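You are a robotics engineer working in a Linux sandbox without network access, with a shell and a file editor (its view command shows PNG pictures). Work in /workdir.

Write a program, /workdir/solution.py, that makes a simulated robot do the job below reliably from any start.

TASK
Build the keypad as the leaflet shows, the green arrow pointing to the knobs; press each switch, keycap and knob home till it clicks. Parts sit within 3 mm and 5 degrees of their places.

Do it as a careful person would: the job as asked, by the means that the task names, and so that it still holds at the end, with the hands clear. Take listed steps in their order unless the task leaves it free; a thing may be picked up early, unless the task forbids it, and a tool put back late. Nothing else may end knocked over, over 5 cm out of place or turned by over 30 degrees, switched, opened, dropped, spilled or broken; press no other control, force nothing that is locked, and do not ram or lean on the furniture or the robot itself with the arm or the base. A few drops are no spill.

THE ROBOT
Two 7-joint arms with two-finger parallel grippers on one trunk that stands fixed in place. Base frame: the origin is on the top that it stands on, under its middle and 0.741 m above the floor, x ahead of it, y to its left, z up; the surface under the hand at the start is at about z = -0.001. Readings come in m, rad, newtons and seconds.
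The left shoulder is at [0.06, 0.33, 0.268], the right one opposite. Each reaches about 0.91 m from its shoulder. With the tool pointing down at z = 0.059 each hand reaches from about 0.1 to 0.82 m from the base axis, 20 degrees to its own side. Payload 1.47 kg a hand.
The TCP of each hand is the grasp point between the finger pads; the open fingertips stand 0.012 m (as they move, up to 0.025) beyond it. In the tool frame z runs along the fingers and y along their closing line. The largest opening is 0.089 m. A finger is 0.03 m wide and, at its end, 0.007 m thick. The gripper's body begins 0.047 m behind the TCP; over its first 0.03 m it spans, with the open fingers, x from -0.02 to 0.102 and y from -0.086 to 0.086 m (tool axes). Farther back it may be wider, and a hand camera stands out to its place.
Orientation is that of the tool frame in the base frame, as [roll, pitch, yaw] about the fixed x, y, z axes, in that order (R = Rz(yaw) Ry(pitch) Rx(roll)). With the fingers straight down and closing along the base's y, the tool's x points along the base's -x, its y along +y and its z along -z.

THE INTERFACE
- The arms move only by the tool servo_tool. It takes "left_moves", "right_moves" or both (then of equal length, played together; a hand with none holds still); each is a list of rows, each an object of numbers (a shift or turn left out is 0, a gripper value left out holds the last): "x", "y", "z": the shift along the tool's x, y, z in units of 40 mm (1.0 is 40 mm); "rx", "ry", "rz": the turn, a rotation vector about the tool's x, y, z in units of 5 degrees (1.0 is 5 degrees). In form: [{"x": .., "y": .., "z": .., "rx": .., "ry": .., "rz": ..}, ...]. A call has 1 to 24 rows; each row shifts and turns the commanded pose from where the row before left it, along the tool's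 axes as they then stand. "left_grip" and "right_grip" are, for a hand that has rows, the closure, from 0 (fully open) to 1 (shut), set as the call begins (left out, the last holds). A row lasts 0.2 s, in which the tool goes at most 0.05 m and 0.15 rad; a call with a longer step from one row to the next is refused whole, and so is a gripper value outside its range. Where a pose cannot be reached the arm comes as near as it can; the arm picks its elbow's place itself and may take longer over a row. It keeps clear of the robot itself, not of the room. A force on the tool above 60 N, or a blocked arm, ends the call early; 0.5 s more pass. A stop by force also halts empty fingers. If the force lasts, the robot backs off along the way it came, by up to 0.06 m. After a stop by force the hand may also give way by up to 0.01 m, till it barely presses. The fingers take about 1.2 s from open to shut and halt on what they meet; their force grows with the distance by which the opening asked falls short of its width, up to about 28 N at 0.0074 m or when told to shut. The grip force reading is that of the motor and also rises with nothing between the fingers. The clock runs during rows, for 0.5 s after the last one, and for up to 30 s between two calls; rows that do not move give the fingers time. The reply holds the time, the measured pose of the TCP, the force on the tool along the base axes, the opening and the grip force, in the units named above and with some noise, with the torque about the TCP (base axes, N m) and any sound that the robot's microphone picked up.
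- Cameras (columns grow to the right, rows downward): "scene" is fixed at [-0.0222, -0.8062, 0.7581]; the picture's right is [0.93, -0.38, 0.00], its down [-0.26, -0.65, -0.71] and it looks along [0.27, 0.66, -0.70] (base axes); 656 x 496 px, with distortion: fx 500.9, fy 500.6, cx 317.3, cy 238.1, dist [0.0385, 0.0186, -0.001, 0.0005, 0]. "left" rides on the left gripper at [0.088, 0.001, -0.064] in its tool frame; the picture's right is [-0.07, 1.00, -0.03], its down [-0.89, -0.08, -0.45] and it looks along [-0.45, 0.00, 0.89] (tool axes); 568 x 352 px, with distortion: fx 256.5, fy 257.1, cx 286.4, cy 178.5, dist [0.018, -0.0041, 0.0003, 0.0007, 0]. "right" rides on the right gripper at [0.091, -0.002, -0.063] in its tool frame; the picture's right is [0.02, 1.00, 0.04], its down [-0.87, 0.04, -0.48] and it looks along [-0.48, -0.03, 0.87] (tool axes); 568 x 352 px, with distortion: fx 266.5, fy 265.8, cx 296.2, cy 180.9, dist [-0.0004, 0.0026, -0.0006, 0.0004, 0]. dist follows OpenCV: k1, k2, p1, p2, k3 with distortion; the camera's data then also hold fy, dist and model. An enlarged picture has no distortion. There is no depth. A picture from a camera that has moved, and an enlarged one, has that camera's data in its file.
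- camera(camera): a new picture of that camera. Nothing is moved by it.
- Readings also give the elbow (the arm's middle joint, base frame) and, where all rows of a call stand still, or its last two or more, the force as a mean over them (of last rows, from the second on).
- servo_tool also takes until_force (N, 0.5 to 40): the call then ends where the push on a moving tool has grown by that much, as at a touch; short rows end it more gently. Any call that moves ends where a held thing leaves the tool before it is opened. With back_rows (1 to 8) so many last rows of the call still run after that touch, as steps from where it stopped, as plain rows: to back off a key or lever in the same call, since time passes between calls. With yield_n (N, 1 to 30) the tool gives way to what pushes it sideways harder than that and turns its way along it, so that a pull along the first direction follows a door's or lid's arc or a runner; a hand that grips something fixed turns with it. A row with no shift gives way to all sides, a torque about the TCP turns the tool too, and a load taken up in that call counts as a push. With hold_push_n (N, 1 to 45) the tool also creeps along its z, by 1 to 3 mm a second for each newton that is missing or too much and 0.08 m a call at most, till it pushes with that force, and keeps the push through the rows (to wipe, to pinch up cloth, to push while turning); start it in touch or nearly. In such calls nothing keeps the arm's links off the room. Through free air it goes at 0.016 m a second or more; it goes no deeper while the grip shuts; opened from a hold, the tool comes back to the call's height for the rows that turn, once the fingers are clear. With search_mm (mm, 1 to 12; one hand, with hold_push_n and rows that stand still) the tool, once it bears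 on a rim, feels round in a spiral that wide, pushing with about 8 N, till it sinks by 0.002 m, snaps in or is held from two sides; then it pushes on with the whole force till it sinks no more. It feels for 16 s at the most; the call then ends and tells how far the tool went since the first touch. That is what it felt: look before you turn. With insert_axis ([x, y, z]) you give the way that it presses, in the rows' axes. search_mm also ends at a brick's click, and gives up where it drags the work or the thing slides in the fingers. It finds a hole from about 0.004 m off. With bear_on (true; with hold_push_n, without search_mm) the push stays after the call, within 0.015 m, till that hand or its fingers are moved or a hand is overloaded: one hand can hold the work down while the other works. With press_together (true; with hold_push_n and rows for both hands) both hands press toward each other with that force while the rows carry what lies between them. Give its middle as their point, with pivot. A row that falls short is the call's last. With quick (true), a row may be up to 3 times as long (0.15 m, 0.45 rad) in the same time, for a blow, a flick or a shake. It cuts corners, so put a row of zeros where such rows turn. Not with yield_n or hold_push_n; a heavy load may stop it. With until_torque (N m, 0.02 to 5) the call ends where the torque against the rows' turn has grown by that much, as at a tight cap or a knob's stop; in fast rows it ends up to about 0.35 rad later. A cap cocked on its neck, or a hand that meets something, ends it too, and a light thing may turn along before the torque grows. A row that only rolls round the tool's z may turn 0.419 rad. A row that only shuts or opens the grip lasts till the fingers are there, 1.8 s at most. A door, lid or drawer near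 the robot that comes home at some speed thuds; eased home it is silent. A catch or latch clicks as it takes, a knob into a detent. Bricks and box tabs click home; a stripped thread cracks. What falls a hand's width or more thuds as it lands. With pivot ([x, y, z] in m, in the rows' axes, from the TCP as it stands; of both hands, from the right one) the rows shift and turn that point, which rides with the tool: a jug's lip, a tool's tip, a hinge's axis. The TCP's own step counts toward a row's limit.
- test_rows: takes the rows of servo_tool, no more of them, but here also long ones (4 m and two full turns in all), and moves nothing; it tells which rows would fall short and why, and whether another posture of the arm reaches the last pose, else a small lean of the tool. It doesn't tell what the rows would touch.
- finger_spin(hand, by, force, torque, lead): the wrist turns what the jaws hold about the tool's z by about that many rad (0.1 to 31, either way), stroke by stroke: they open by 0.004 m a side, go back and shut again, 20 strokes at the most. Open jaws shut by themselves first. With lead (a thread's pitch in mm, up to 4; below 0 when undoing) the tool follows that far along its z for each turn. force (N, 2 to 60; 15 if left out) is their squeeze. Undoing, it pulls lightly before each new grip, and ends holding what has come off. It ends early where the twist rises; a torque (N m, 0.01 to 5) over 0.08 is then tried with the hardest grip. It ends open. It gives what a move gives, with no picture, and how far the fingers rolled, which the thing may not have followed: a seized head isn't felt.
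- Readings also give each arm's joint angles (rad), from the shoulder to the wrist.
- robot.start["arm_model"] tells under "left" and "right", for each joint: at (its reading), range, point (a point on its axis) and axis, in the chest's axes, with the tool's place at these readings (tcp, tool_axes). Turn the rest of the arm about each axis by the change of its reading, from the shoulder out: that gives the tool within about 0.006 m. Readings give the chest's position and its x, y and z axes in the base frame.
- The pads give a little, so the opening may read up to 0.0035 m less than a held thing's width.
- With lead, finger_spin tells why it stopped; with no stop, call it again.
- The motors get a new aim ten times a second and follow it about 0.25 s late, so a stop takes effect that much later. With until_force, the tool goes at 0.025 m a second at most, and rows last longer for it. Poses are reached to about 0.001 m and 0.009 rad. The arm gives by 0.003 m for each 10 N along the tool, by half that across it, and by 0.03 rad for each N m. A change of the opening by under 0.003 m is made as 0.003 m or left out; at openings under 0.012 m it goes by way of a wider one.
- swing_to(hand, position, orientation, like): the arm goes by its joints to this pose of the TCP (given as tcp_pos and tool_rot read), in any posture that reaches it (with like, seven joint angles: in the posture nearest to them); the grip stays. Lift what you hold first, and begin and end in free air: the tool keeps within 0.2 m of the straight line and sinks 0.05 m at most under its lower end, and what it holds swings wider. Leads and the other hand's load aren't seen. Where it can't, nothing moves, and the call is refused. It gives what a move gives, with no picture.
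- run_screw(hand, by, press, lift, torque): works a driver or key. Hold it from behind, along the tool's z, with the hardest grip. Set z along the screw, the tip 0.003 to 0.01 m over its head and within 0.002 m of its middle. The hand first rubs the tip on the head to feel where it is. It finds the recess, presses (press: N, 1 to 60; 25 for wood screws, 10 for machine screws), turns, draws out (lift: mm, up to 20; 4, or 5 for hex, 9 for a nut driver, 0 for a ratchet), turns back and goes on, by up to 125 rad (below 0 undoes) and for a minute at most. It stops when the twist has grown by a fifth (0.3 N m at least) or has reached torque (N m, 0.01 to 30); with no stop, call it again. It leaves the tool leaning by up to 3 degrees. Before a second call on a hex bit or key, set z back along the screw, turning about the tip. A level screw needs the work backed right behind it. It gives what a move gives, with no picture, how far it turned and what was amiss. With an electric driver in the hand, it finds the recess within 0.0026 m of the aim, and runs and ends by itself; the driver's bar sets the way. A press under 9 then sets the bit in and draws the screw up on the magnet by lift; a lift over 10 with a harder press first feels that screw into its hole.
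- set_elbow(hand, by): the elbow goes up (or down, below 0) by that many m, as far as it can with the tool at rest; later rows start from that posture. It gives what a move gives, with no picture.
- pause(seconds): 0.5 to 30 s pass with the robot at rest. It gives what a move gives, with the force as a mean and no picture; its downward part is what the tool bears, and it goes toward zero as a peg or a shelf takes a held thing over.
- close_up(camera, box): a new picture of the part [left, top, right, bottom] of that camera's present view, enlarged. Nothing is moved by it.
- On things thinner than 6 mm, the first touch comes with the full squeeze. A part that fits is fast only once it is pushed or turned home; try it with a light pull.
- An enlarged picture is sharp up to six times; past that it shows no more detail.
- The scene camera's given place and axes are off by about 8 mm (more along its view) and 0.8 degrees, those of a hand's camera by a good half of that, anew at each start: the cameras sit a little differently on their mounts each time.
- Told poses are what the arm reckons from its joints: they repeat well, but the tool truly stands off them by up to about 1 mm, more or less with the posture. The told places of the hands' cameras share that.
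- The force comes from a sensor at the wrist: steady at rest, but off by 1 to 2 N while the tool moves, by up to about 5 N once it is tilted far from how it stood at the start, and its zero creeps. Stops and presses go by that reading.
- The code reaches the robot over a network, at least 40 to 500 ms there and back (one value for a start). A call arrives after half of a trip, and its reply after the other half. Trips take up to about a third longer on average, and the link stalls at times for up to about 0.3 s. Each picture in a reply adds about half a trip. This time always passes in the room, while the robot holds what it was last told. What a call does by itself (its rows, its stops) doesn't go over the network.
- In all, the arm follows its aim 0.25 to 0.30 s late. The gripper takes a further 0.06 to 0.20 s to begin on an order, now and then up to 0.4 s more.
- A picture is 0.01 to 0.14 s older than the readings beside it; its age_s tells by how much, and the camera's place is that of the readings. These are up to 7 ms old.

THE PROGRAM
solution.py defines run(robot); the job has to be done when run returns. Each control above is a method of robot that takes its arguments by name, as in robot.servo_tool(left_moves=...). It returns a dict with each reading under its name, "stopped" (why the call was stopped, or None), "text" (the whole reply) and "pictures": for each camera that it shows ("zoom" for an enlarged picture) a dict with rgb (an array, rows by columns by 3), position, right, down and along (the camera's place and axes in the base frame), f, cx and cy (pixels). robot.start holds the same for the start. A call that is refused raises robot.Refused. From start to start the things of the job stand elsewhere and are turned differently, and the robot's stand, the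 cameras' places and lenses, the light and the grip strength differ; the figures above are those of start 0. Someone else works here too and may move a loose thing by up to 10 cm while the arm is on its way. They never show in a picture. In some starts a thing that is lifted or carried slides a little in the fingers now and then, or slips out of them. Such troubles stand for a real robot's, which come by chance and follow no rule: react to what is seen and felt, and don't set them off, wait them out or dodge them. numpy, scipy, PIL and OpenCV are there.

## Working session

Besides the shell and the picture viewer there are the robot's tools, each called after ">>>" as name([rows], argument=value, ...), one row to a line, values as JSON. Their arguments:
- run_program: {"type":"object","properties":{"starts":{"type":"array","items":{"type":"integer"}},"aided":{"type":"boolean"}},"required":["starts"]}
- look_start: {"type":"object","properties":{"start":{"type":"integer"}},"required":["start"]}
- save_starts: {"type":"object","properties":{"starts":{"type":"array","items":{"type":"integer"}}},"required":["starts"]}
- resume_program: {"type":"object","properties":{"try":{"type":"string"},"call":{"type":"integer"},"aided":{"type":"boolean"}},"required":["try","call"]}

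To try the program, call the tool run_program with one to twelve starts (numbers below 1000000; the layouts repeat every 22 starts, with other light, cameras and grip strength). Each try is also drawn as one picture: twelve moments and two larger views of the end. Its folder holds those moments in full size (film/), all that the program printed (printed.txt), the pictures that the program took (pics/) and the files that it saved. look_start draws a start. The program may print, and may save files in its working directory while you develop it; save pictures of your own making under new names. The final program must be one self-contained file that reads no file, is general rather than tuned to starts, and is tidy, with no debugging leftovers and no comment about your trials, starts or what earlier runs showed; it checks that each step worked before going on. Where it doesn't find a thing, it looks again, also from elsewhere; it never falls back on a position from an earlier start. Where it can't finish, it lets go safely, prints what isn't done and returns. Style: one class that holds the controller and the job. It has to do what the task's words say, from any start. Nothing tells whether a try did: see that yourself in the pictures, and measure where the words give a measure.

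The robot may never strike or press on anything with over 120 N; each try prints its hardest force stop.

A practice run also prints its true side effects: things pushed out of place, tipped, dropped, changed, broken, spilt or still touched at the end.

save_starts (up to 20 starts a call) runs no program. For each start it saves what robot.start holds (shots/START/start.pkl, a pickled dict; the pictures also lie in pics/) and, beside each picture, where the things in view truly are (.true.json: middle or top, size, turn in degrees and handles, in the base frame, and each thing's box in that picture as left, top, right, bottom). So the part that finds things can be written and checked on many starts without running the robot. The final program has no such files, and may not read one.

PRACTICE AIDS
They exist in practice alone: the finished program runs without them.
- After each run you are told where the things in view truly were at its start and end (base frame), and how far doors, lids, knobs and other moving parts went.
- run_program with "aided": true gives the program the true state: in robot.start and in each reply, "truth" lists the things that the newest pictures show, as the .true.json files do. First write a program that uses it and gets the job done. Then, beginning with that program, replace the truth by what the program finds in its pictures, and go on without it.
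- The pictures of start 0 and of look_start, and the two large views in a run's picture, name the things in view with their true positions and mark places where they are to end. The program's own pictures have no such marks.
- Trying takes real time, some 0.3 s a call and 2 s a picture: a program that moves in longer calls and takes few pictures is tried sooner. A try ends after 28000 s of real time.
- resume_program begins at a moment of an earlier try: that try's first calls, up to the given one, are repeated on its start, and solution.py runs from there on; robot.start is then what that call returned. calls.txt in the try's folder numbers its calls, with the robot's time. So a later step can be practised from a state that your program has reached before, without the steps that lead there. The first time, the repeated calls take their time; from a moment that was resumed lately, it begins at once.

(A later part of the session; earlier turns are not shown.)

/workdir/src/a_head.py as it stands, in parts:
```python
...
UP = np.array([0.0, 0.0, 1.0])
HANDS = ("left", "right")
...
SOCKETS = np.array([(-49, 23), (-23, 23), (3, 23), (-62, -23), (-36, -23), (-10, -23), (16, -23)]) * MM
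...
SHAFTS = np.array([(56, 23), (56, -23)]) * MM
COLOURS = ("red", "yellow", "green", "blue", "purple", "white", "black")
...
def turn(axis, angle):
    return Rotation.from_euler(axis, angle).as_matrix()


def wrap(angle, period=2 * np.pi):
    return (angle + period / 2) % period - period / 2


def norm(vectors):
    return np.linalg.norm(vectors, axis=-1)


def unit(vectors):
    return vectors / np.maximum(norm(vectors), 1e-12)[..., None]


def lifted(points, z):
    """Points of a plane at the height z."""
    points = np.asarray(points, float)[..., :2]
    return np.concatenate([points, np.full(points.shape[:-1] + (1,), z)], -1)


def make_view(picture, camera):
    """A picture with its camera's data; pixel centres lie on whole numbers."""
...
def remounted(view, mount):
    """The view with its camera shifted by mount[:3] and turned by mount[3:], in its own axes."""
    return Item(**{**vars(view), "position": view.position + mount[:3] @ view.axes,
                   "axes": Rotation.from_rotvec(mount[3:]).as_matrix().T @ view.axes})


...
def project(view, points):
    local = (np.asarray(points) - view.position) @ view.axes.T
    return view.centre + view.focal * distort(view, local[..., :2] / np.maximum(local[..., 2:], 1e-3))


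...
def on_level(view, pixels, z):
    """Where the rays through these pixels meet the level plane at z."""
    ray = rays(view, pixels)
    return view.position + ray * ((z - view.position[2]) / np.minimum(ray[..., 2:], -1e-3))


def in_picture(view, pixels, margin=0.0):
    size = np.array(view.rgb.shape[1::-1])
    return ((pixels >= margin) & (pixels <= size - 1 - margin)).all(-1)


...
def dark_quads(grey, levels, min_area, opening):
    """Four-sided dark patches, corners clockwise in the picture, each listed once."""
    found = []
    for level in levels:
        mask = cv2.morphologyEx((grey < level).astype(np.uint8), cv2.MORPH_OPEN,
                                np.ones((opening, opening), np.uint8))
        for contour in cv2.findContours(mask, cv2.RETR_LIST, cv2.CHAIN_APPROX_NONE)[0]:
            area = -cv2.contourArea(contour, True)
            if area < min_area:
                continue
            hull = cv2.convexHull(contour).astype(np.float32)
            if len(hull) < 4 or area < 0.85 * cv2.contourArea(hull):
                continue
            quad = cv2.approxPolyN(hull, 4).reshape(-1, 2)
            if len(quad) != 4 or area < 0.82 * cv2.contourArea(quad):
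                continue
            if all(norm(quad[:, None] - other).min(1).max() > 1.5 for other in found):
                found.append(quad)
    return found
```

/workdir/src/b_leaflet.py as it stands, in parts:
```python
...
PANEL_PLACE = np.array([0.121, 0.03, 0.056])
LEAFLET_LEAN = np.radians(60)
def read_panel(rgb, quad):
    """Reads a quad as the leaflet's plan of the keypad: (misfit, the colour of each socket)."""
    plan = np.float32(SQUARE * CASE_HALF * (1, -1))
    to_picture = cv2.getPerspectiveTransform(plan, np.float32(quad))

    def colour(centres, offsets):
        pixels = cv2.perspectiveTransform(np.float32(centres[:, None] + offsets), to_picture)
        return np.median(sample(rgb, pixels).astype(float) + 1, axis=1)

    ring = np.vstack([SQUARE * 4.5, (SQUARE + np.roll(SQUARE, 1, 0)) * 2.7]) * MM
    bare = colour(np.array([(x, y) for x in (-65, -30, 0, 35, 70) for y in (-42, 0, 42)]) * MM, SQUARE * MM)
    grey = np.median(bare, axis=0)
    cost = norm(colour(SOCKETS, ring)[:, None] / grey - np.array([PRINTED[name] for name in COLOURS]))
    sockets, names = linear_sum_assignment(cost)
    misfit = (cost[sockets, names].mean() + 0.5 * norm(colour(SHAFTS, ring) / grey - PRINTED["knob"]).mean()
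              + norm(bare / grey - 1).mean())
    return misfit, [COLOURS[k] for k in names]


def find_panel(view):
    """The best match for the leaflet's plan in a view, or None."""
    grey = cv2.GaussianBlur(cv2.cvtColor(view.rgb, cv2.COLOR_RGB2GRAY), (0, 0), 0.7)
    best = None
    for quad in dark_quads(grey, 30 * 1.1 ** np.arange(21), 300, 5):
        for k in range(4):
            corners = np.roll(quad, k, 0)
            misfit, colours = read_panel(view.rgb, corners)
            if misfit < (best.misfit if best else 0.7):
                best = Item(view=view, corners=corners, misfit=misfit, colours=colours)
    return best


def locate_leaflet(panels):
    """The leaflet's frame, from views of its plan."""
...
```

View /workdir/view/a.png

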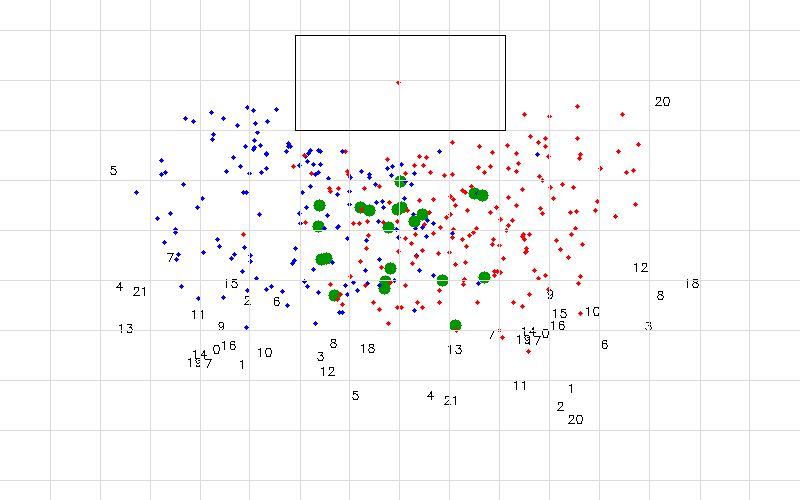

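```bash
cd /workdir; cp src/e_arm.py dev/arm_old.py; cat > src/e_arm.py <<'E'


# ---------------------------------------------------------------- the arms
# A hand's pose is (x, y, z, yaw, tilt): the place of its fingertips, the direction in which its camera
# stands out, and how far the fingertips are swung to that side from pointing straight down.

SHOULDER = {"left": np.array([0.06, 0.33, 0.268]), "right": np.array([0.06, -0.33, 0.268])}
JOINT_SIGNS = {"left": np.array([-1, 1, -1, 1, -1, 1, -1]), "right": np.ones(7)}
UPPER_ARM = np.array([0.0525, 0.0, 0.293])
FOREARM = np.array([-0.0775, 0.0, 0.3425])
WRIST_OFFSET = 0.076
HAND_LENGTH = 0.247
FINGERTIP = 0.0245
FULL_OPENING = 0.0889
ELBOW_LIMIT, ROLL_LIMIT = 3.13, 3.0

# Balls that cover each link: x, y, z in its frame, and the radius.
LINK_BALLS = {
    "upper": [(0, 0, 0.13, 0.065), (0, 0, 0.21, 0.065), (0.05, 0, 0.293, 0.08)],
    "fore": [(-0.06, 0, 0.06, 0.075), (-0.078, 0, 0.13, 0.055), (-0.078, 0, 0.19, 0.05),
             (-0.078, 0, 0.25, 0.055)],
    "wrist": [(0, 0.03, 0, 0.055), (0, -0.03, 0, 0.055), (-0.076, 0, 0, 0.05), (-0.076, 0, 0.06, 0.042)],
    "tool": [(0, 0, -0.13, 0.042), (0, 0.018, -0.085, 0.038), (0, -0.018, -0.085, 0.038),
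             (0, 0.035, -0.055, 0.022), (0, -0.035, -0.055, 0.022), (0.06, 0, -0.09, 0.02),
             (0.093, 0, -0.072, 0.022), (0, 0, -0.015, 0.03), (0, 0, 0.01, 0.024)]}
RADII = np.array([ball[3] for balls in LINK_BALLS.values() for ball in balls])
FIRST_HAND_BALL = len(LINK_BALLS["upper"]) + len(LINK_BALLS["fore"])
# Upright cylinders of the trunk and of the arms' feet: x, y, radius, top.
TRUNK = [(0.0, 0.0, 0.052, 0.04), (0.0, 0.0, 0.018, 1.0), (0.0, 0.0, 0.035, 0.11), (0.04, 0.0, 0.028, 0.11)]
FOOT = {hand: (*SHOULDER[hand][:2], 0.055, 0.33) for hand in HANDS}


def other(hand):
    return HANDS[1 - HANDS.index(hand)]


def pose_at(place, z, yaw, tilt=0.0):
    return np.array([place[0], place[1], z, yaw, tilt])


def heading(yaw):
    return np.array([np.cos(yaw), np.sin(yaw), 0.0])


def tool_frames(poses):
    """TCPs and tool axes of an array of poses."""
    poses = np.atleast_2d(poses)
    axes = turn("z", poses[:, [3]]) @ np.diag([1.0, -1.0, -1.0]) @ turn("y", poses[:, [4]])
    return poses[:, :3] - FINGERTIP * axes[:, :, 2], axes


def pose_of(tcp, axes):
    yaw = np.arctan2(axes[0, 1], -axes[1, 1])
    return np.array([*tcp + FINGERTIP * axes[:, 2], yaw, np.arctan2(axes[:, 2] @ heading(yaw), -axes[2, 2])])


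def steps_along(path, length, angle):
    """Poses along a path, without its first, no farther apart than this length and angle."""
    steps = []
    for a, b in zip(path, path[1:]):
        swing = norm(b[3:] - a[3:])
        count = np.ceil(max((norm(b[:3] - a[:3]) + FINGERTIP * abs(b[4] - a[4])) / length, swing / angle, 1))
        steps.append(np.linspace(a, b, int(count) + 1)[1:])
    return np.vstack(steps)


def rows_through(frame, frames):
    """The rows that take the tool from one frame through the others."""
    rows = []
    for (tcp, axes), (next_tcp, next_axes) in zip([frame] + frames, frames):
        shift = (next_tcp - tcp) @ axes / 0.04
        spin = Rotation.from_matrix(axes.T @ next_axes).as_rotvec(degrees=True) / 5
        rows.append(dict(zip(("x", "y", "z", "rx", "ry", "rz"), np.r_[shift, spin].round(6).tolist())))
    return rows


def arm_balls(hand, joints):
    """Centres of the balls that cover the arm, for an (n, 7) array of joint angles."""
    angles = np.atleast_2d(joints) * JOINT_SIGNS[hand]
    axes = list(itertools.accumulate((turn(a, angles[:, [k]]) for k, a in enumerate("zyzyzyz")), np.matmul))
    elbow = SHOULDER[hand] + axes[2] @ UPPER_ARM
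    wrist = elbow + axes[3] @ FOREARM
    tcp = wrist + axes[5] @ (-WRIST_OFFSET, 0.0, HAND_LENGTH)
    frames = [(SHOULDER[hand][None], axes[2]), (elbow, axes[3]), (wrist, axes[5]), (tcp, axes[6] * (-1, -1, 1))]
    return np.concatenate([origin[:, None] + np.array(balls)[:, :3] @ link.transpose(0, 2, 1)
                           for (origin, link), balls in zip(frames, LINK_BALLS.values())], axis=1)


def likely_joints(hand, poses):
    """The most upright posture for each pose, and how awkward it is (infinite where there is none)."""
    def angle_about(axis, a, b):
        return np.arctan2((np.cross(a, b) * axis).sum(-1), (a * b).sum(-1))

    upper, fore = norm(UPPER_ARM), norm(FOREARM)
    upper_kink, fore_kink = np.arcsin(UPPER_ARM[0] / upper), np.arcsin(-FOREARM[0] / fore)
    tcp, axes = tool_frames(poses)
    x, y, z = axes.transpose(2, 0, 1)[:, :, None]
    root = tcp[:, None] - HAND_LENGTH * z - SHOULDER[hand]
    swivel = np.array([0, 0.2, -0.2, 0.5, -0.5, 0.9, -0.9, 1.3, -1.3, 1.7, -1.7])
    q7 = wrap(np.arctan2(-(root * y)[..., :2].sum(-1), (root * x)[..., :2].sum(-1)) + swivel)
    outward = np.cos(q7)[..., None] * x - np.sin(q7)[..., None] * y
    reach = root - WRIST_OFFSET * outward
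    along, across = (reach * z).sum(-1), (reach * outward).sum(-1)
    cos_bend = (norm(reach) ** 2 - upper ** 2 - fore ** 2) / (2 * upper * fore)
    bend = np.arccos(np.clip(cos_bend, -1, 1))
    slant = np.arctan2(upper * np.sin(bend), fore + upper * np.cos(bend)) + fore_kink
    cos_wrist = norm(reach) * np.cos(slant) / np.hypot(along, across)
    q4 = bend + upper_kink + fore_kink
    q6 = np.arctan2(across, along) - np.arccos(np.clip(cos_wrist, -1, 1))
    forearm = np.sin(q6)[..., None] * outward + np.cos(q6)[..., None] * z
    hinge = unit(np.cross(reach, forearm))
    q5 = angle_about(forearm, hinge, np.cross(outward, z))
    arm = np.cos(q4)[..., None] * forearm - np.sin(q4)[..., None] * np.cross(hinge, forearm)
    side = np.where((np.cross(UP, arm) * hinge).sum(-1) < 0, -1, 1)
    q2 = side * np.arccos(np.clip(arm[..., 2], -1, 1))
    q1 = np.arctan2(side * arm[..., 1], side * arm[..., 0])
    q3 = angle_about(arm, np.stack([-np.sin(q1), np.cos(q1), 0 * q1], -1), hinge)
    possible = (cos_bend < 0.99) & (abs(cos_wrist) < 1) & (q4 < ELBOW_LIMIT) & (abs(q7) < ROLL_LIMIT)
    awkward = np.where(possible, 2 * abs(hinge[..., 2]) + 0.5 * abs(swivel), np.inf)
    best = np.arange(len(tcp)), awkward.argmin(1)
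    return np.stack([q1, q2, q3, q4, q5, q6, q7], -1)[best] * JOINT_SIGNS[hand], awkward[best]


def cylinder_gap(points, x, y, radius, top):
    side, above = norm(points[..., :2] - (x, y)) - radius, points[..., 2] - top
    return np.where(above > 0, np.hypot(np.maximum(side, 0), above), side)


def body_gap(hand, balls):
    """How far each posture keeps from the trunk and the arms' feet."""
    gaps = [(cylinder_gap(balls, *cylinder) - RADII).min(1) for cylinder in TRUNK + [FOOT[other(hand)]]]
    gaps.append((cylinder_gap(balls, *FOOT[hand]) - RADII)[:, FIRST_HAND_BALL:].min(1))
    return np.min(gaps, axis=0)


def arms_gap(balls, other_balls):
    """How far each posture of one arm keeps from all the given postures of the other."""
    return np.min([(norm(balls[:, :, None] - one) - RADII - RADII[:, None]).min((1, 2))
                   for one in other_balls], axis=0)


def leaflet_gap(leaflet, points):
    """A lower bound of the distance to the leaflet and its stand."""
    x, y, z = np.moveaxis((points - leaflet.origin) @ leaflet.axes, -1, 0)
    front = z * np.cos(LEAFLET_LEAN) - y * np.sin(LEAFLET_LEAN)
    profile = np.max([front, z - LEAFLET_SIZE[2], y - LEAFLET_SIZE[1]], axis=0)
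    side = abs(x) - LEAFLET_SIZE[0] / 2
    return np.where((side > 0) & (profile > 0), np.hypot(side, profile), np.maximum(side, profile))


def likely_walls(leaflet, free_balls):
    """Planes (normals, offsets) beyond which a wall may stand: behind the leaflet and at the table's ends.

    The leaflet may stand askew, so each wall is taken at three angles. None cuts where the arms are.
    """
    normals, offsets = [], []
    for (angle, distance), skew in itertools.product([(0, 0.7), (90, 0.25), (180, 0.7)], (-10, 0, 10)):
        normal = leaflet.axes @ heading(np.radians(angle + skew))
        normals.append(normal)
        offsets.append(max(leaflet.origin @ normal + distance, (free_balls @ normal + RADII).max() + 0.01,
                           *(SHOULDER[hand] @ normal + 0.18 for hand in HANDS)))
    return np.array(normals), np.array(offsets)
E
sed -i 's/^LEAFLET_LEAN = .*/LEAFLET_SIZE = np.array([0.43, 0.2, 0.265])\n&/' src/b_leaflet.py
cat > src/f_ctrl.py <<'E'


# ---------------------------------------------------------------- the controller and the job

TRAVEL_HEIGHT = 0.072


class Setback(Exception):
    """A step did not work out."""


class KeypadJob:
    def __init__(self, robot):
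        self.robot = robot
        self.readings = dict(robot.start)
        self.aim = {hand: self.frame(hand) for hand in HANDS}
        self.first_views = {name: make_view(picture, name) for name, picture in robot.start["pictures"].items()}
        self.lens = {hand: self.in_tool_frame(self.first_views[hand], *self.frame(hand)) for hand in HANDS}
        self.mount = {name: np.zeros(6) for name in self.first_views}
        self.random = np.random.default_rng(0)
        self.sounds = []
        self.table = -0.005
        self.scale = 0.96
        self.white = np.ones(3)
        self.leaflet = self.walls = self.colours = self.case = None

    # ------------------------------------------------------------ moving

    def frame(self, hand):
        """The measured TCP and tool axes."""
        return (np.array(self.readings[hand + "_tcp_pos"]),
                Rotation.from_euler("xyz", self.readings[hand + "_tool_rot"]).as_matrix())

    def pose(self, hand):
        return pose_of(*self.frame(hand))

    def balls(self, hand):
        return arm_balls(hand, self.readings[hand + "_joint angles"])

    def servo(self, hand, poses, **options):
        """One call through these poses. Returns whether a touch ended it."""
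        frames = list(zip(*tool_frames(poses)))
        reply = self.robot.servo_tool(**{hand + "_moves": rows_through(self.aim[hand], frames)}, **options)
        self.readings.update(reply)
        self.sounds += [line for line in reply["text"].splitlines() if line.startswith("heard")]
        self.aim[hand] = frames[-1]
        stopped = reply["stopped"] or ""
        if "row's line" in stopped:
            tcp, axes = frames[-1]
            self.aim[hand] = lifted(tcp, self.frame(hand)[0][2]), axes
        elif stopped or "out of reach" in reply["text"]:
            self.aim[hand] = self.frame(hand)
            raise Setback(f"the {hand} hand was {stopped or 'short of its aim'}")
        return bool(stopped)

    def move(self, hand, *path, step=0.045, rest=0, opening=None):
        """Goes through these poses on straight lines, then rests for so many rows."""
        start = pose_of(*self.aim[hand])
        start[3] = path[0][3] - wrap(path[0][3] - start[3])
        poses = np.vstack([steps_along([start, *path], step, 0.14), np.tile(path[-1], (rest, 1))])
        options = {} if opening is None else {hand + "_grip": 1 - opening / FULL_OPENING}
        for part in np.array_split(poses, -(-len(poses) // 24)):
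            self.servo(hand, part, **options)

    def judge(self, hand, poses):
        """What the arm's model says of each pose."""
        joints, awkward = likely_joints(hand, poses)
        balls = arm_balls(hand, joints)
        normals, offsets = self.walls
        room = (np.minimum(leaflet_gap(self.leaflet, balls), (offsets - balls @ normals.T).min(2)) - RADII).min(1)
        body = body_gap(hand, balls)
        cost = (awkward + 60 * np.maximum(0.035 - room, 0) + 40 * np.maximum(0.025 - body, 0)
                + 3 * np.maximum(abs(joints[:, 6]) - 2.7, 0) + 3 * np.maximum(1.0 - joints[:, 3], 0))
        return Item(joints=joints, balls=balls, room=room, cost=np.where(body < -0.025, np.inf, cost))

    def pose_costs(self, hand, poses):
        verdict = self.judge(hand, poses)
        return np.where(verdict.room < 0.003, np.inf, verdict.cost)

    def in_reach(self, hand, path):
        """Asks the robot whether the hand can follow this path from where it is."""
        poses = steps_along(path, 0.2, 0.9)
        rows = rows_through(self.aim[hand], list(zip(*tool_frames(poses))))
        try:
            return "would fall short" not in self.robot.test_rows(**{hand + "_moves": rows})["text"]
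        except self.robot.Refused:
            return False

    def routes(self, hand, goal):
        """Paths to the goal that keep clear of the room, best first: straight, or by way of a third pose."""
        start = pose_of(*self.aim[hand])
        short_turn = wrap(goal[3] - start[3])
        paths = []
        for swing in short_turn, short_turn - np.copysign(2 * np.pi, short_turn):
            end = np.r_[goal[:3], start[3] + swing, goal[4]]
            shares = self.random.uniform(0, 1, (50, 4))[:, [0, 0, 1, 2, 3]]
            detours = self.random.normal(0, 1, (50, 5)) * (0.1, 0.1, 0, 0.5, 0.1) * np.linspace(0.2, 1.5, 50)[:, None]
            paths += [[start, end]] + [[start, via, end] for via in start + shares * (end - start) + detours]
        samples = [np.vstack([start, steps_along(path, 0.03, 0.25)]) for path in paths]
        verdict = self.judge(hand, np.vstack(samples))
        crowding = 40 * np.maximum(0.02 - arms_gap(verdict.balls, self.balls(other(hand))), 0)
        penalty = np.minimum(verdict.cost, 8.0) + crowding
        ranked = []
        for path, end, poses in zip(paths, np.cumsum([len(poses) for poses in samples]), samples):
            span = slice(end - len(poses), end)
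            roll = np.r_[self.readings[hand + "_joint angles"][6], verdict.joints[span, 6][1:]]
            if verdict.room[span].min() >= min(0.003, verdict.room[0] - 0.002) and abs(np.diff(roll)).max() < 3.0:
                ranked.append((0.1 * len(poses) + penalty[span].sum(), path))
        return [path for _, path in sorted(ranked, key=lambda entry: entry[0])]

    def route(self, hand, stops):
        """A path to the first of these poses, from which the others are in reach; or None."""
        for path in self.routes(hand, stops[0])[:7:3]:
            whole_turns = np.array([0, 0, 0, path[-1][3] - stops[0][3], 0])
            if self.in_reach(hand, path + [stop + whole_turns for stop in stops[1:]]):
                return path
        return None

    def make_room(self, hand, stops):
        """Parks the other arm if it is in the way of these poses."""
        idle = other(hand)
        needed = self.judge(hand, steps_along([self.pose(hand), *stops], 0.08, 10)).balls
        if arms_gap(self.balls(idle), needed)[0] > 0.05:
            return
        spots = np.array([pose_at(SHOULDER[idle] + reach * heading(bearing), self.table + height, bearing + roll)
                          for reach in (0.24, 0.3, 0.38) for bearing in np.radians(np.arange(-90, 91, 15))
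                          for height in (0.1, 0.17) for roll in np.radians([-135, -70, 0, 70, 135])])
        gaps = arms_gap(self.judge(idle, spots).balls, needed)
        effort = norm(spots[:, :3] - self.pose(idle)[:3]) + 0.05 * abs(wrap(spots[:, 3] - self.pose(idle)[3]))
        costs = self.pose_costs(idle, spots) + 20 * np.maximum(0.2 - gaps, 0) + effort
        for spot in spots[np.argsort(costs)[:6]]:
            path = self.route(idle, [spot])
            if path:
                return self.move(idle, *path)

    def travel(self, hand, *stops, opening=None):
        """Goes to the first pose if all are in reach from there, and comes to rest. Returns whether it did."""
        if not np.isfinite(self.pose_costs(hand, np.array(stops))).all():
            return False
        self.make_room(hand, stops)
        path = self.route(hand, stops)
        if path:
            self.move(hand, *path, rest=2, opening=opening)
        return bool(path)

    # ------------------------------------------------------------ looking

    @staticmethod
    def in_tool_frame(view, tcp, axes):
        return Item(**{**vars(view), "position": (view.position - tcp) @ axes, "axes": view.axes @ axes})

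    def view_from(self, hand, tcp, axes):
        """The geometry of the hand's camera with the tool in this frame."""
        lens = remounted(self.lens[hand], self.mount[hand])
        return Item(**{**vars(lens), "position": tcp + axes @ lens.position, "axes": lens.axes @ axes.T})

    def look(self, camera, at=None, radius=0.02):
        """A picture of all that the camera sees, or an enlarged one of the surroundings of a point."""
        wide = self.view_from(camera, *self.frame(camera)) if camera in HANDS else self.first_views[camera]
        size = np.array(wide.rgb.shape[1::-1])
        half, middle = size / 2, size / 2
        if at is not None:
            depth = max((at - wide.position) @ wide.axes[2], 0.02)
            half = half * np.clip(radius * wide.focal[1] / depth / half[1], 1 / 6, 1)
            middle = np.clip(project(wide, at), half, size - half)
        box = np.r_[middle - half, middle + half].round().astype(int).tolist()
        told = make_view(self.robot.close_up(camera=camera, box=box)["pictures"]["zoom"], camera)
        told.rgb = (told.rgb / self.white).astype(np.float32)
        view = remounted(told, self.mount[camera])
        view.told = told
        return view

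    def read_leaflet(self):
        """Finds the leaflet's plan; takes from it the order of the caps, the room's layout and the light's colour."""
        glimpses = [panel for panel in map(find_panel, self.first_views.values()) if panel]
        panels = [find_panel(self.look(glimpse.view.camera, radius=0.09,
                                       at=on_level(glimpse.view, glimpse.corners.mean(0), PANEL_PLACE[2])))
                  for glimpse in glimpses]
        panels = sorted(filter(None, panels), key=lambda panel: panel.misfit)
        self.colours = panels[0].colours
        grey = np.mean([panel.grey for panel in panels], axis=0)
        self.white = grey / grey.mean()
        self.leaflet = locate_leaflet(panels)
        self.walls = likely_walls(self.leaflet, np.vstack([self.balls(hand) for hand in HANDS]))

    def sight(self, view, points):
        """Which of these points the view shows well, with nothing of the robot in front of them."""
        pixels = project(view, points)
        line = points - view.position
        seen = (in_picture(view, pixels, 14) & (pixels[:, 1] < 0.68 * view.rgb.shape[0])
                & (norm(line) < 0.42) & (unit(line)[:, 2] < -0.55))
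        between = view.position + line[:, None] * np.linspace(0.3, 1, 12)[:, None]
        for cylinder in TRUNK + list(FOOT.values()):
            seen &= cylinder_gap(between, *cylinder).min(1) > 0.012
        idle = self.balls(other(view.camera))[0, FIRST_HAND_BALL:]
        return seen & ((norm(between[:, ::2, None] - idle) - RADII[FIRST_HAND_BALL:]).min((1, 2)) > 0.01)

    def survey(self):
        """Yields views from one place after another, till the table before the leaflet has been seen."""
        grid = np.array(list(itertools.product(np.arange(-0.58, 0.6, 0.04), np.arange(-0.5, 0.11, 0.04), [0])))
        unseen = lifted(self.leaflet.origin + grid @ self.leaflet.axes.T, self.table)
        unseen = unseen[(leaflet_gap(self.leaflet, unseen) > 0.01) & (unseen[:, 0] > 0)]
        spots = []
        for hand in HANDS:
            poses = np.array([pose_at(SHOULDER[hand] + reach * heading(bearing), self.table + 0.17, yaw)
                              for reach, bearing, yaw in self.random.uniform((0.25, -1.6, -np.pi), (0.6, 1.6, np.pi), (300, 3))])
            spots += [(hand, pose) for pose in poses[self.pose_costs(hand, poses) < 0.5][:100]]
        while spots and len(unseen):
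            gains = [self.sight(self.view_from(hand, *next(zip(*tool_frames(pose)))), unseen).sum()
                     for hand, pose in spots]
            if max(gains) < 1:
                return
            hand, pose = spots.pop(int(np.argmax(gains)))
            if self.travel(hand, pose, opening=0.03):
                view = self.look(hand)
                unseen = unseen[~self.sight(view, unseen)]
                yield view
E
python3 - <<'E'
s=open('/workdir/src/b_leaflet.py').read()
s=s.replace("(misfit, the colour of each socket).","(misfit, the colour of each socket, the plan's grey).").replace("return misfit, [COLOURS[k] for k in names]","return misfit, [COLOURS[k] for k in names], grey").replace("misfit, colours = read","misfit, colours, plate = read").replace("colours=colours)","colours=colours, grey=plate)")
open('/workdir/src/b_leaflet.py','w').write(s)
s=open('/workdir/src/a_head.py').read()
s=s.replace("for other in found","for known in found").replace("- other).min","- known).min")
open('/workdir/src/a_head.py','w').write(s)
E
cat > dev/spy.py <<'E'

# ---- development wrapper: logs calls, keeps pictures
import pickle, time, traceback
np.set_printoptions(suppress=True,linewidth=250,precision=4)
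LOG=open('log.txt','w')
def log(*a): print(*a,file=LOG,flush=True)
class Spy:
    def __init__(s,r): s.r=r; s.start=r.start; s.Refused=r.Refused; s.n=0; s.truth=r.start.get('truth'); s.f=open('pics.pkl','wb'); s.tag=''; s.st=dict(r.start); s.job=None
    def __getattr__(s,name):
        def call(**kw):
            o=getattr(s.r,name)(**kw); s.n+=1
            if o.get('truth'): s.truth=o['truth']
            who='/'.join(f.name for f in traceback.extract_stack()[-5:-1] if f.name not in('servo','move','look','wrapped','<genexpr>'))
            if name=='test_rows':
                if 'every row' not in o['text']: log(s.n,'test',who,o['text'][:230])
            elif name in('close_up','camera'):
                p=dict(list(o['pictures'].values())[0]); p['rgb']=cv2.imencode('.jpg',p['rgb'],[1,97,cv2.IMWRITE_JPEG_SAMPLING_FACTOR,cv2.IMWRITE_JPEG_SAMPLING_FACTOR_444])[1]; j=s.job
                pickle.dump(dict(p,n=s.n,camera=kw['camera'],tag=s.tag,who=who,truth=o.get('truth'),white=j.white,mount=j.mount[kw['camera']],table=j.table,scale=j.scale,case=j.case,frame=j.frame(kw['camera']) if kw['camera']!='scene' else None,fitted=getattr(j,'fitted',None)),s.f); s.f.flush()
                log(s.n,'pic',who,s.tag)
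            else:
                s.st.update(o); h=kw.get('hand') or ('left' if 'left_moves' in kw else 'right')
                extra=[l[:200] for l in o['text'].split('\n') if not l.startswith(('clock','left_','right_','chest','hardest','stops so')) and 'joints allow' not in l]
                extra=['TOUCH' if 'as much as was asked' in l else l for l in extra]
                p=pose_of(np.array(o[h+'_tcp_pos']),Rotation.from_euler('xyz',o[h+'_tool_rot']).as_matrix())
                log(s.n,'mv',who,h[0],'t',o['clock'],np.r_[p[:3]*1000,np.degrees(p[3:])].round(1).tolist(),'F',o[h+'_force'],'gap',o[h+'_finger_gap'],*extra,'| q',o[h+'_joint angles'])
            return o
        return call
E
cat > dev/collect.py <<'E'
def run(robot):
    r=Spy(robot); j=r.job=KeypadJob(r)
    j.read_leaflet(); log('leaflet',j.leaflet.origin,j.colours,j.white)
    T=[]
    def note():
        for t in r.truth:
            if 'leaf' not in t['name'] and not any(t['centre']==o['centre'] for o in T): T.append(t)
    note(); case=[t for t in T if 'case' in t['name']][0]
    seen=set(); r.tag='survey'
    for k,v in enumerate(j.survey()):
        note()
        for i,t in enumerate(T):
            if t is not case and i not in seen and j.sight(v,np.array([t['centre']]))[0]:
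                seen.add(i); r.tag=('far',t['name'],t['centre'],t['yaw']); j.look(v.camera,np.array(t['centre']),0.025)
        log('SURVEY',k,len(seen),len(T)-1); r.tag='survey'
        if len(seen)>=16 or k>8: break
    j.table=case['foot_top_z'][0]; c=np.array(case['centre']); a=np.radians(case['yaw'])
    for h in HANDS:
        res=''
        for p in np.vstack([SOCKETS,SHAFTS]):
            p=c+turn('z',a)@lifted(p,0)*.96; n=0
            for y in(a,a+np.pi):
                st=[pose_at(p,j.table+TRAVEL_HEIGHT,y),pose_at(p,j.table+.02,y)]
                if np.isfinite(j.pose_costs(h,np.array(st))).all():
                    j.make_room(h,st); n+=bool(j.route(h,st))
            res+=str(n)
        log('CASE',h,res)
        for y in(a,a+np.pi,a+np.pi/2):
            if j.travel(h,pose_at(c-.03*heading(y),j.table+.085,y)): r.tag='case'; j.look(h)
    for t in sorted(T,key=lambda t:t['centre'][1]):
        if t is case: continue
        p=np.array(t['centre']); opts=[]
        for h in HANDS:
            for k in range(4):
                for tl in(0,.26,-.26,.52,-.52,.75,-.75):
                    y=np.radians(t['yaw']+90*k); st=[pose_at(p,j.table+TRAVEL_HEIGHT,y,tl),pose_at(p,j.table+.004+.015*abs(np.sin(tl)),y,tl)]
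                    cost=j.pose_costs(h,np.array(st)).max()+(3+2*abs(tl) if tl else 0)+norm(p-SHOULDER[h])+.05*abs(wrap(y-j.pose(h)[3]))
                    if np.isfinite(cost): opts.append((cost,h,st))
        opts.sort(key=lambda o:o[0])
        for n,(cost,h,st) in enumerate(opts[:14]):
            if j.travel(h,*st,opening=.03):
                b=j.balls(h); wall=((j.walls[1]-b@j.walls[0].T).min(2)-RADII).min()
                log('PART',t['name'],p,'try',n,h,'cost %.2f'%cost,'tilt',st[0][4],'wall %.3f'%wall,'elbow off %.3f'%norm(b[0,2]-j.judge(h,st[0]).balls[0,2]))
                r.tag=('near',t['name'],t['centre'],t['yaw']); j.look(h,p,0.025); break
        else: log('PART',t['name'],p,'FAILED',len(opts))
E
cat src/*.py dev/spy.py dev/collect.py > solution.py
```

```text
(no output)
```

>>> run_program(starts=[7,15], aided=true)

```text
start 7: the program ran to its end; ended at 199 s after 230 calls; force stops 0; side effects: none; picture: runs/009_start7/film.png
truly, at the start (base frame, m): keypad case middle [0.136, 0.03, 0.013], turned -65.0 degrees; key switch middle [0.041, 0.16, 0.003], turned -33.0 degrees; black keycap middle [0.332, -0.323, 0.002], turned 3.0 degrees; key switch middle [0.096, 0.205, 0.003], turned 32.0 degrees; green keycap middle [0.328, -0.379, 0.002], turned 122.0 degrees; key switch middle [0.214, 0.094, 0.003], turned -80.0 degrees; purple keycap middle [0.339, -0.247, 0.002], turned 119.0 degrees; key switch middle [0.138, 0.369, 0.003], turned 121.0 degrees; yellow keycap middle [0.271, 0.045, 0.002], turned 69.0 degrees; key switch middle [0.328, 0.109, 0.003], turned -87.0 degrees; blue keycap middle [0.254, -0.042, 0.002], turned -165.0 degrees; key switch middle [0.363, 0.287, 0.003], turned 71.0 degrees;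 white keycap middle [0.278, -0.075, 0.002], turned 65.0 degrees; key switch middle [0.226, 0.381, 0.003], turned -45.0 degrees; red keycap middle [0.244, -0.101, 0.002], turned -76.0 degrees; brass knob middle [0.277, -0.158, 0.003], turned -17.0 degrees
truly, at the end (base frame, m): keypad case middle [0.136, 0.03, 0.013], turned -65.0 degrees; key switch middle [0.041, 0.16, 0.003], turned -33.0 degrees; black keycap middle [0.332, -0.323, 0.002], turned 3.0 degrees; key switch middle [0.096, 0.205, 0.003], turned 32.0 degrees; green keycap middle [0.328, -0.379, 0.002], turned 122.0 degrees; key switch middle [0.214, 0.094, 0.003], turned -80.0 degrees; purple keycap middle [0.339, -0.247, 0.002], turned 119.0 degrees; key switch middle [0.138, 0.369, 0.003], turned 121.0 degrees; yellow keycap middle [0.271, 0.045, 0.002], turned 69.0 degrees; key switch middle [0.328, 0.109, 0.003], turned -87.0 degrees; blue keycap middle [0.254, -0.042, 0.002], turned -165.0 degrees; key switch middle [0.363, 0.287, 0.003], turned 71.0 degrees; key switch middle [0.226, 0.381, 0.003], turned -45.0 degrees; brass knob middle [0.277, -0.158, 0.003], turned -17.0 degrees; brass knob middle [0.379, -0.096, 0.003], turned -163.0 degrees; leaflet middle [0.521, -0.035, 0.132], turned -77.0 degrees

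start 15: the program ran to its end; ended at 178 s after 164 calls; force stops 0; side effects: none; picture: runs/009_start15/film.png
truly, at the start (base frame, m): keypad case middle [0.226, -0.04, 0.011], turned -83.0 degrees; key switch middle [0.348, 0.16, 0.002], turned 160.0 degrees; black keycap middle [0.272, -0.349, 0.0], turned -149.0 degrees; key switch middle [0.316, 0.074, 0.002], turned -141.0 degrees; green keycap middle [0.349, -0.218, 0.0], turned -87.0 degrees; key switch middle [0.13, -0.059, 0.002], turned 119.0 degrees; purple keycap middle [0.46, -0.24, 0.0], turned 176.0 degrees; key switch middle [0.07, 0.233, 0.002], turned -90.0 degrees; yellow keycap middle [0.362, -0.454, 0.0], turned 161.0 degrees; key switch middle [0.031, 0.093, 0.002], turned 176.0 degrees; blue keycap middle [0.422, -0.35, 0.0], turned 111.0 degrees; key switch middle [0.306, 0.16, 0.002], turned -8.0 degrees; white keycap middle [0.356, -0.039, 0.0], turned 118.0 degrees; key switch middle [0.338, -0.004, 0.002], turned -63.0 degrees; red keycap middle [0.365, -0.401, 0.0], turned -17.0 degrees; brass knob middle [0.066, -0.06, 0.002], turned 179.0 degrees
truly, at the end (base frame, m): keypad case middle [0.226, -0.04, 0.011], turned -83.0 degrees; key switch middle [0.348, 0.16, 0.002], turned 160.0 degrees; black keycap middle [0.272, -0.349, 0.0], turned -149.0 degrees; key switch middle [0.316, 0.074, 0.002], turned -141.0 degrees; green keycap middle [0.349, -0.218, 0.0], turned -87.0 degrees; key switch middle [0.13, -0.059, 0.002], turned 119.0 degrees; purple keycap middle [0.46, -0.24, 0.0], turned 176.0 degrees; key switch middle [0.07, 0.233, 0.002], turned -90.0 degrees; yellow keycap middle [0.362, -0.454, 0.0], turned 161.0 degrees; key switch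 middle [0.031, 0.093, 0.002], turned 176.0 degrees; blue keycap middle [0.422, -0.35, 0.0], turned 111.0 degrees; key switch middle [0.306, 0.16, 0.002], turned -8.0 degrees; white keycap middle [0.356, -0.039, 0.0], turned 118.0 degrees; key switch middle [0.338, -0.004, 0.002], turned -63.0 degrees; red keycap middle [0.365, -0.401, 0.0], turned -17.0 degrees; brass knob middle [0.066, -0.06, 0.002], turned 179.0 degrees
```

```bash
cd /workdir; for d in $(ls -d runs/* | tail -2); do echo $d; grep -E "^(leaflet|SURVEY|CASE|PART)|leant|stopped|reach," $d/log.txt | cut -c1-200 | sed 's/  */ /g' | grep -vE "try 0 .* cost 0"; grep -c " test " $d/log.txt; done
```

```text
runs/009_start15
leaflet [0.4096 0.0037 0. ] ['black', 'green', 'purple', 'yellow', 'blue', 'white', 'red'] [1.0121 1.0001 0.9878]
SURVEY 0 3 15
SURVEY 1 8 15
SURVEY 2 8 15
SURVEY 3 11 15
SURVEY 4 11 15
SURVEY 5 14 15
SURVEY 6 14 15
SURVEY 7 14 15
SURVEY 8 14 15
SURVEY 9 15 15
CASE left 222222222
CASE right 222222222
PART black keycap [ 0.272 -0.349 0. ] try 0 right cost 1.39 tilt 0.0 wall 0.239 elbow off 0.018
PART purple keycap [ 0.46 -0.24 0. ] try 0 right cost 5.86 tilt -0.26 wall 0.120 elbow off 0.021
PART brass knob [ 0.066 -0.06 0.002] try 0 right cost 2.11 tilt 0.0 wall 0.170 elbow off 0.082
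PART key switch [0.031 0.093 0.002] try 0 left cost 1.09 tilt 0.0 wall 0.058 elbow off 0.122
PART key switch [0.348 0.16 0.002] try 0 left cost 1.20 tilt 0.0 wall 0.195 elbow off 0.033
PART key switch [0.07 0.233 0.002] try 2 left cost 4.53 tilt -0.52 wall 0.085 elbow off 0.046
6
runs/009_start7
leaflet [ 0.4236 -0.0618 0. ] ['black', 'green', 'purple', 'yellow', 'blue', 'white', 'red'] [1.0095 1.0323 0.9582]
SURVEY 0 9 15
SURVEY 1 9 15
SURVEY 2 12 15
SURVEY 3 12 15
SURVEY 4 13 15
SURVEY 5 13 15
SURVEY 6 14 15
SURVEY 7 15 15
SURVEY 8 15 15
SURVEY 9 15 15
CASE left 222122222
CASE right 222222222
PART key switch [0.041 0.16 0.003] try 1 right cost 2.43 tilt 0.0 wall 0.245 elbow off 0.073
PART key switch [0.096 0.205 0.003] try 6 right cost 4.50 tilt -0.26 wall 0.304 elbow off 0.161
PART key switch [0.138 0.369 0.003] FAILED 16
PART key switch [0.226 0.381 0.003] try 1 left cost 4.11 tilt 0.26 wall 0.028 elbow off 0.064
52
```

```bash
cd /workdir && ls -la . src dev runs
```

```text
.:
total 72
drwxr-xr-x  9 agent agent  4096 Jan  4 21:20 .
drwxr-xr-x 22 root  root   4096 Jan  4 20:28 ..
drwxr-xr-x  2 agent agent  4096 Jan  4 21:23 dev
drwxr-xr-x  2 agent agent  4096 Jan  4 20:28 pics
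drwxr-xr-x 10 agent agent  4096 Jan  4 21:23 runs
drwxr-xr-x 28 agent agent  4096 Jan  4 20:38 shots
-rw-r--r--  1 agent agent 32583 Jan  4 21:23 solution.py
drwxr-xr-x  2 agent agent  4096 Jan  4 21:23 src
drwxr-xr-x  3 agent agent  4096 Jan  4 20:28 start0
drwxr-xr-x  2 agent agent  4096 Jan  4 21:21 view

dev:
total 44
drwxr-xr-x 2 agent agent 4096 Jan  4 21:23 .
drwxr-xr-x 9 agent agent 4096 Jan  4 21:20 ..
-rw-r--r-- 1 agent agent 5145 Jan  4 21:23 arm_old.py
-rw-r--r-- 1 agent agent 4016 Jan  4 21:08 ba0.py
-rw-r--r-- 1 agent agent 3201 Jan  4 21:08 base.py
-rw-r--r-- 1 agent agent 2508 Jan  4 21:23 collect.py
-rw-r--r-- 1 agent agent 3988 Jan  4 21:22 leaflets.pkl
-rw-r--r-- 1 agent agent  605 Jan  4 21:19 lib.py
-rw-r--r-- 1 agent agent  817 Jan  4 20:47 mont.py
-rw-r--r-- 1 agent agent 2075 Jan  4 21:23 spy.py

runs:
total 40
drwxr-xr-x 10 agent agent 4096 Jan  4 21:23 .
drwxr-xr-x  9 agent agent 4096 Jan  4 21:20 ..
drwxr-xr-x  3 agent agent 4096 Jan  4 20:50 003_start5
drwxr-xr-x  4 agent agent 4096 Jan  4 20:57 004_start5
drwxr-xr-x  4 agent agent 4096 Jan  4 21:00 005_start5
drwxr-xr-x  4 agent agent 4096 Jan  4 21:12 006_start5
drwxr-xr-x  4 agent agent 4096 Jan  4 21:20 007_start13
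drwxr-xr-x  4 agent agent 4096 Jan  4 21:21 008_start13
drwxr-xr-x  4 agent agent 4096 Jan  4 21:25 009_start15
drwxr-xr-x  4 agent agent 4096 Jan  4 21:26 009_start7

src:
total 40
drwxr-xr-x 2 agent agent  4096 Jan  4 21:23 .
drwxr-xr-x 9 agent agent  4096 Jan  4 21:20 ..
-rw-r--r-- 1 agent agent  4923 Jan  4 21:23 a_head.py
-rw-r--r-- 1 agent agent  3239 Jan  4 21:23 b_leaflet.py
-rw-r--r-- 1 agent agent  8130 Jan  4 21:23 e_arm.py
-rw-r--r-- 1 agent agent 11708 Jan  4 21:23 f_ctrl.py
```

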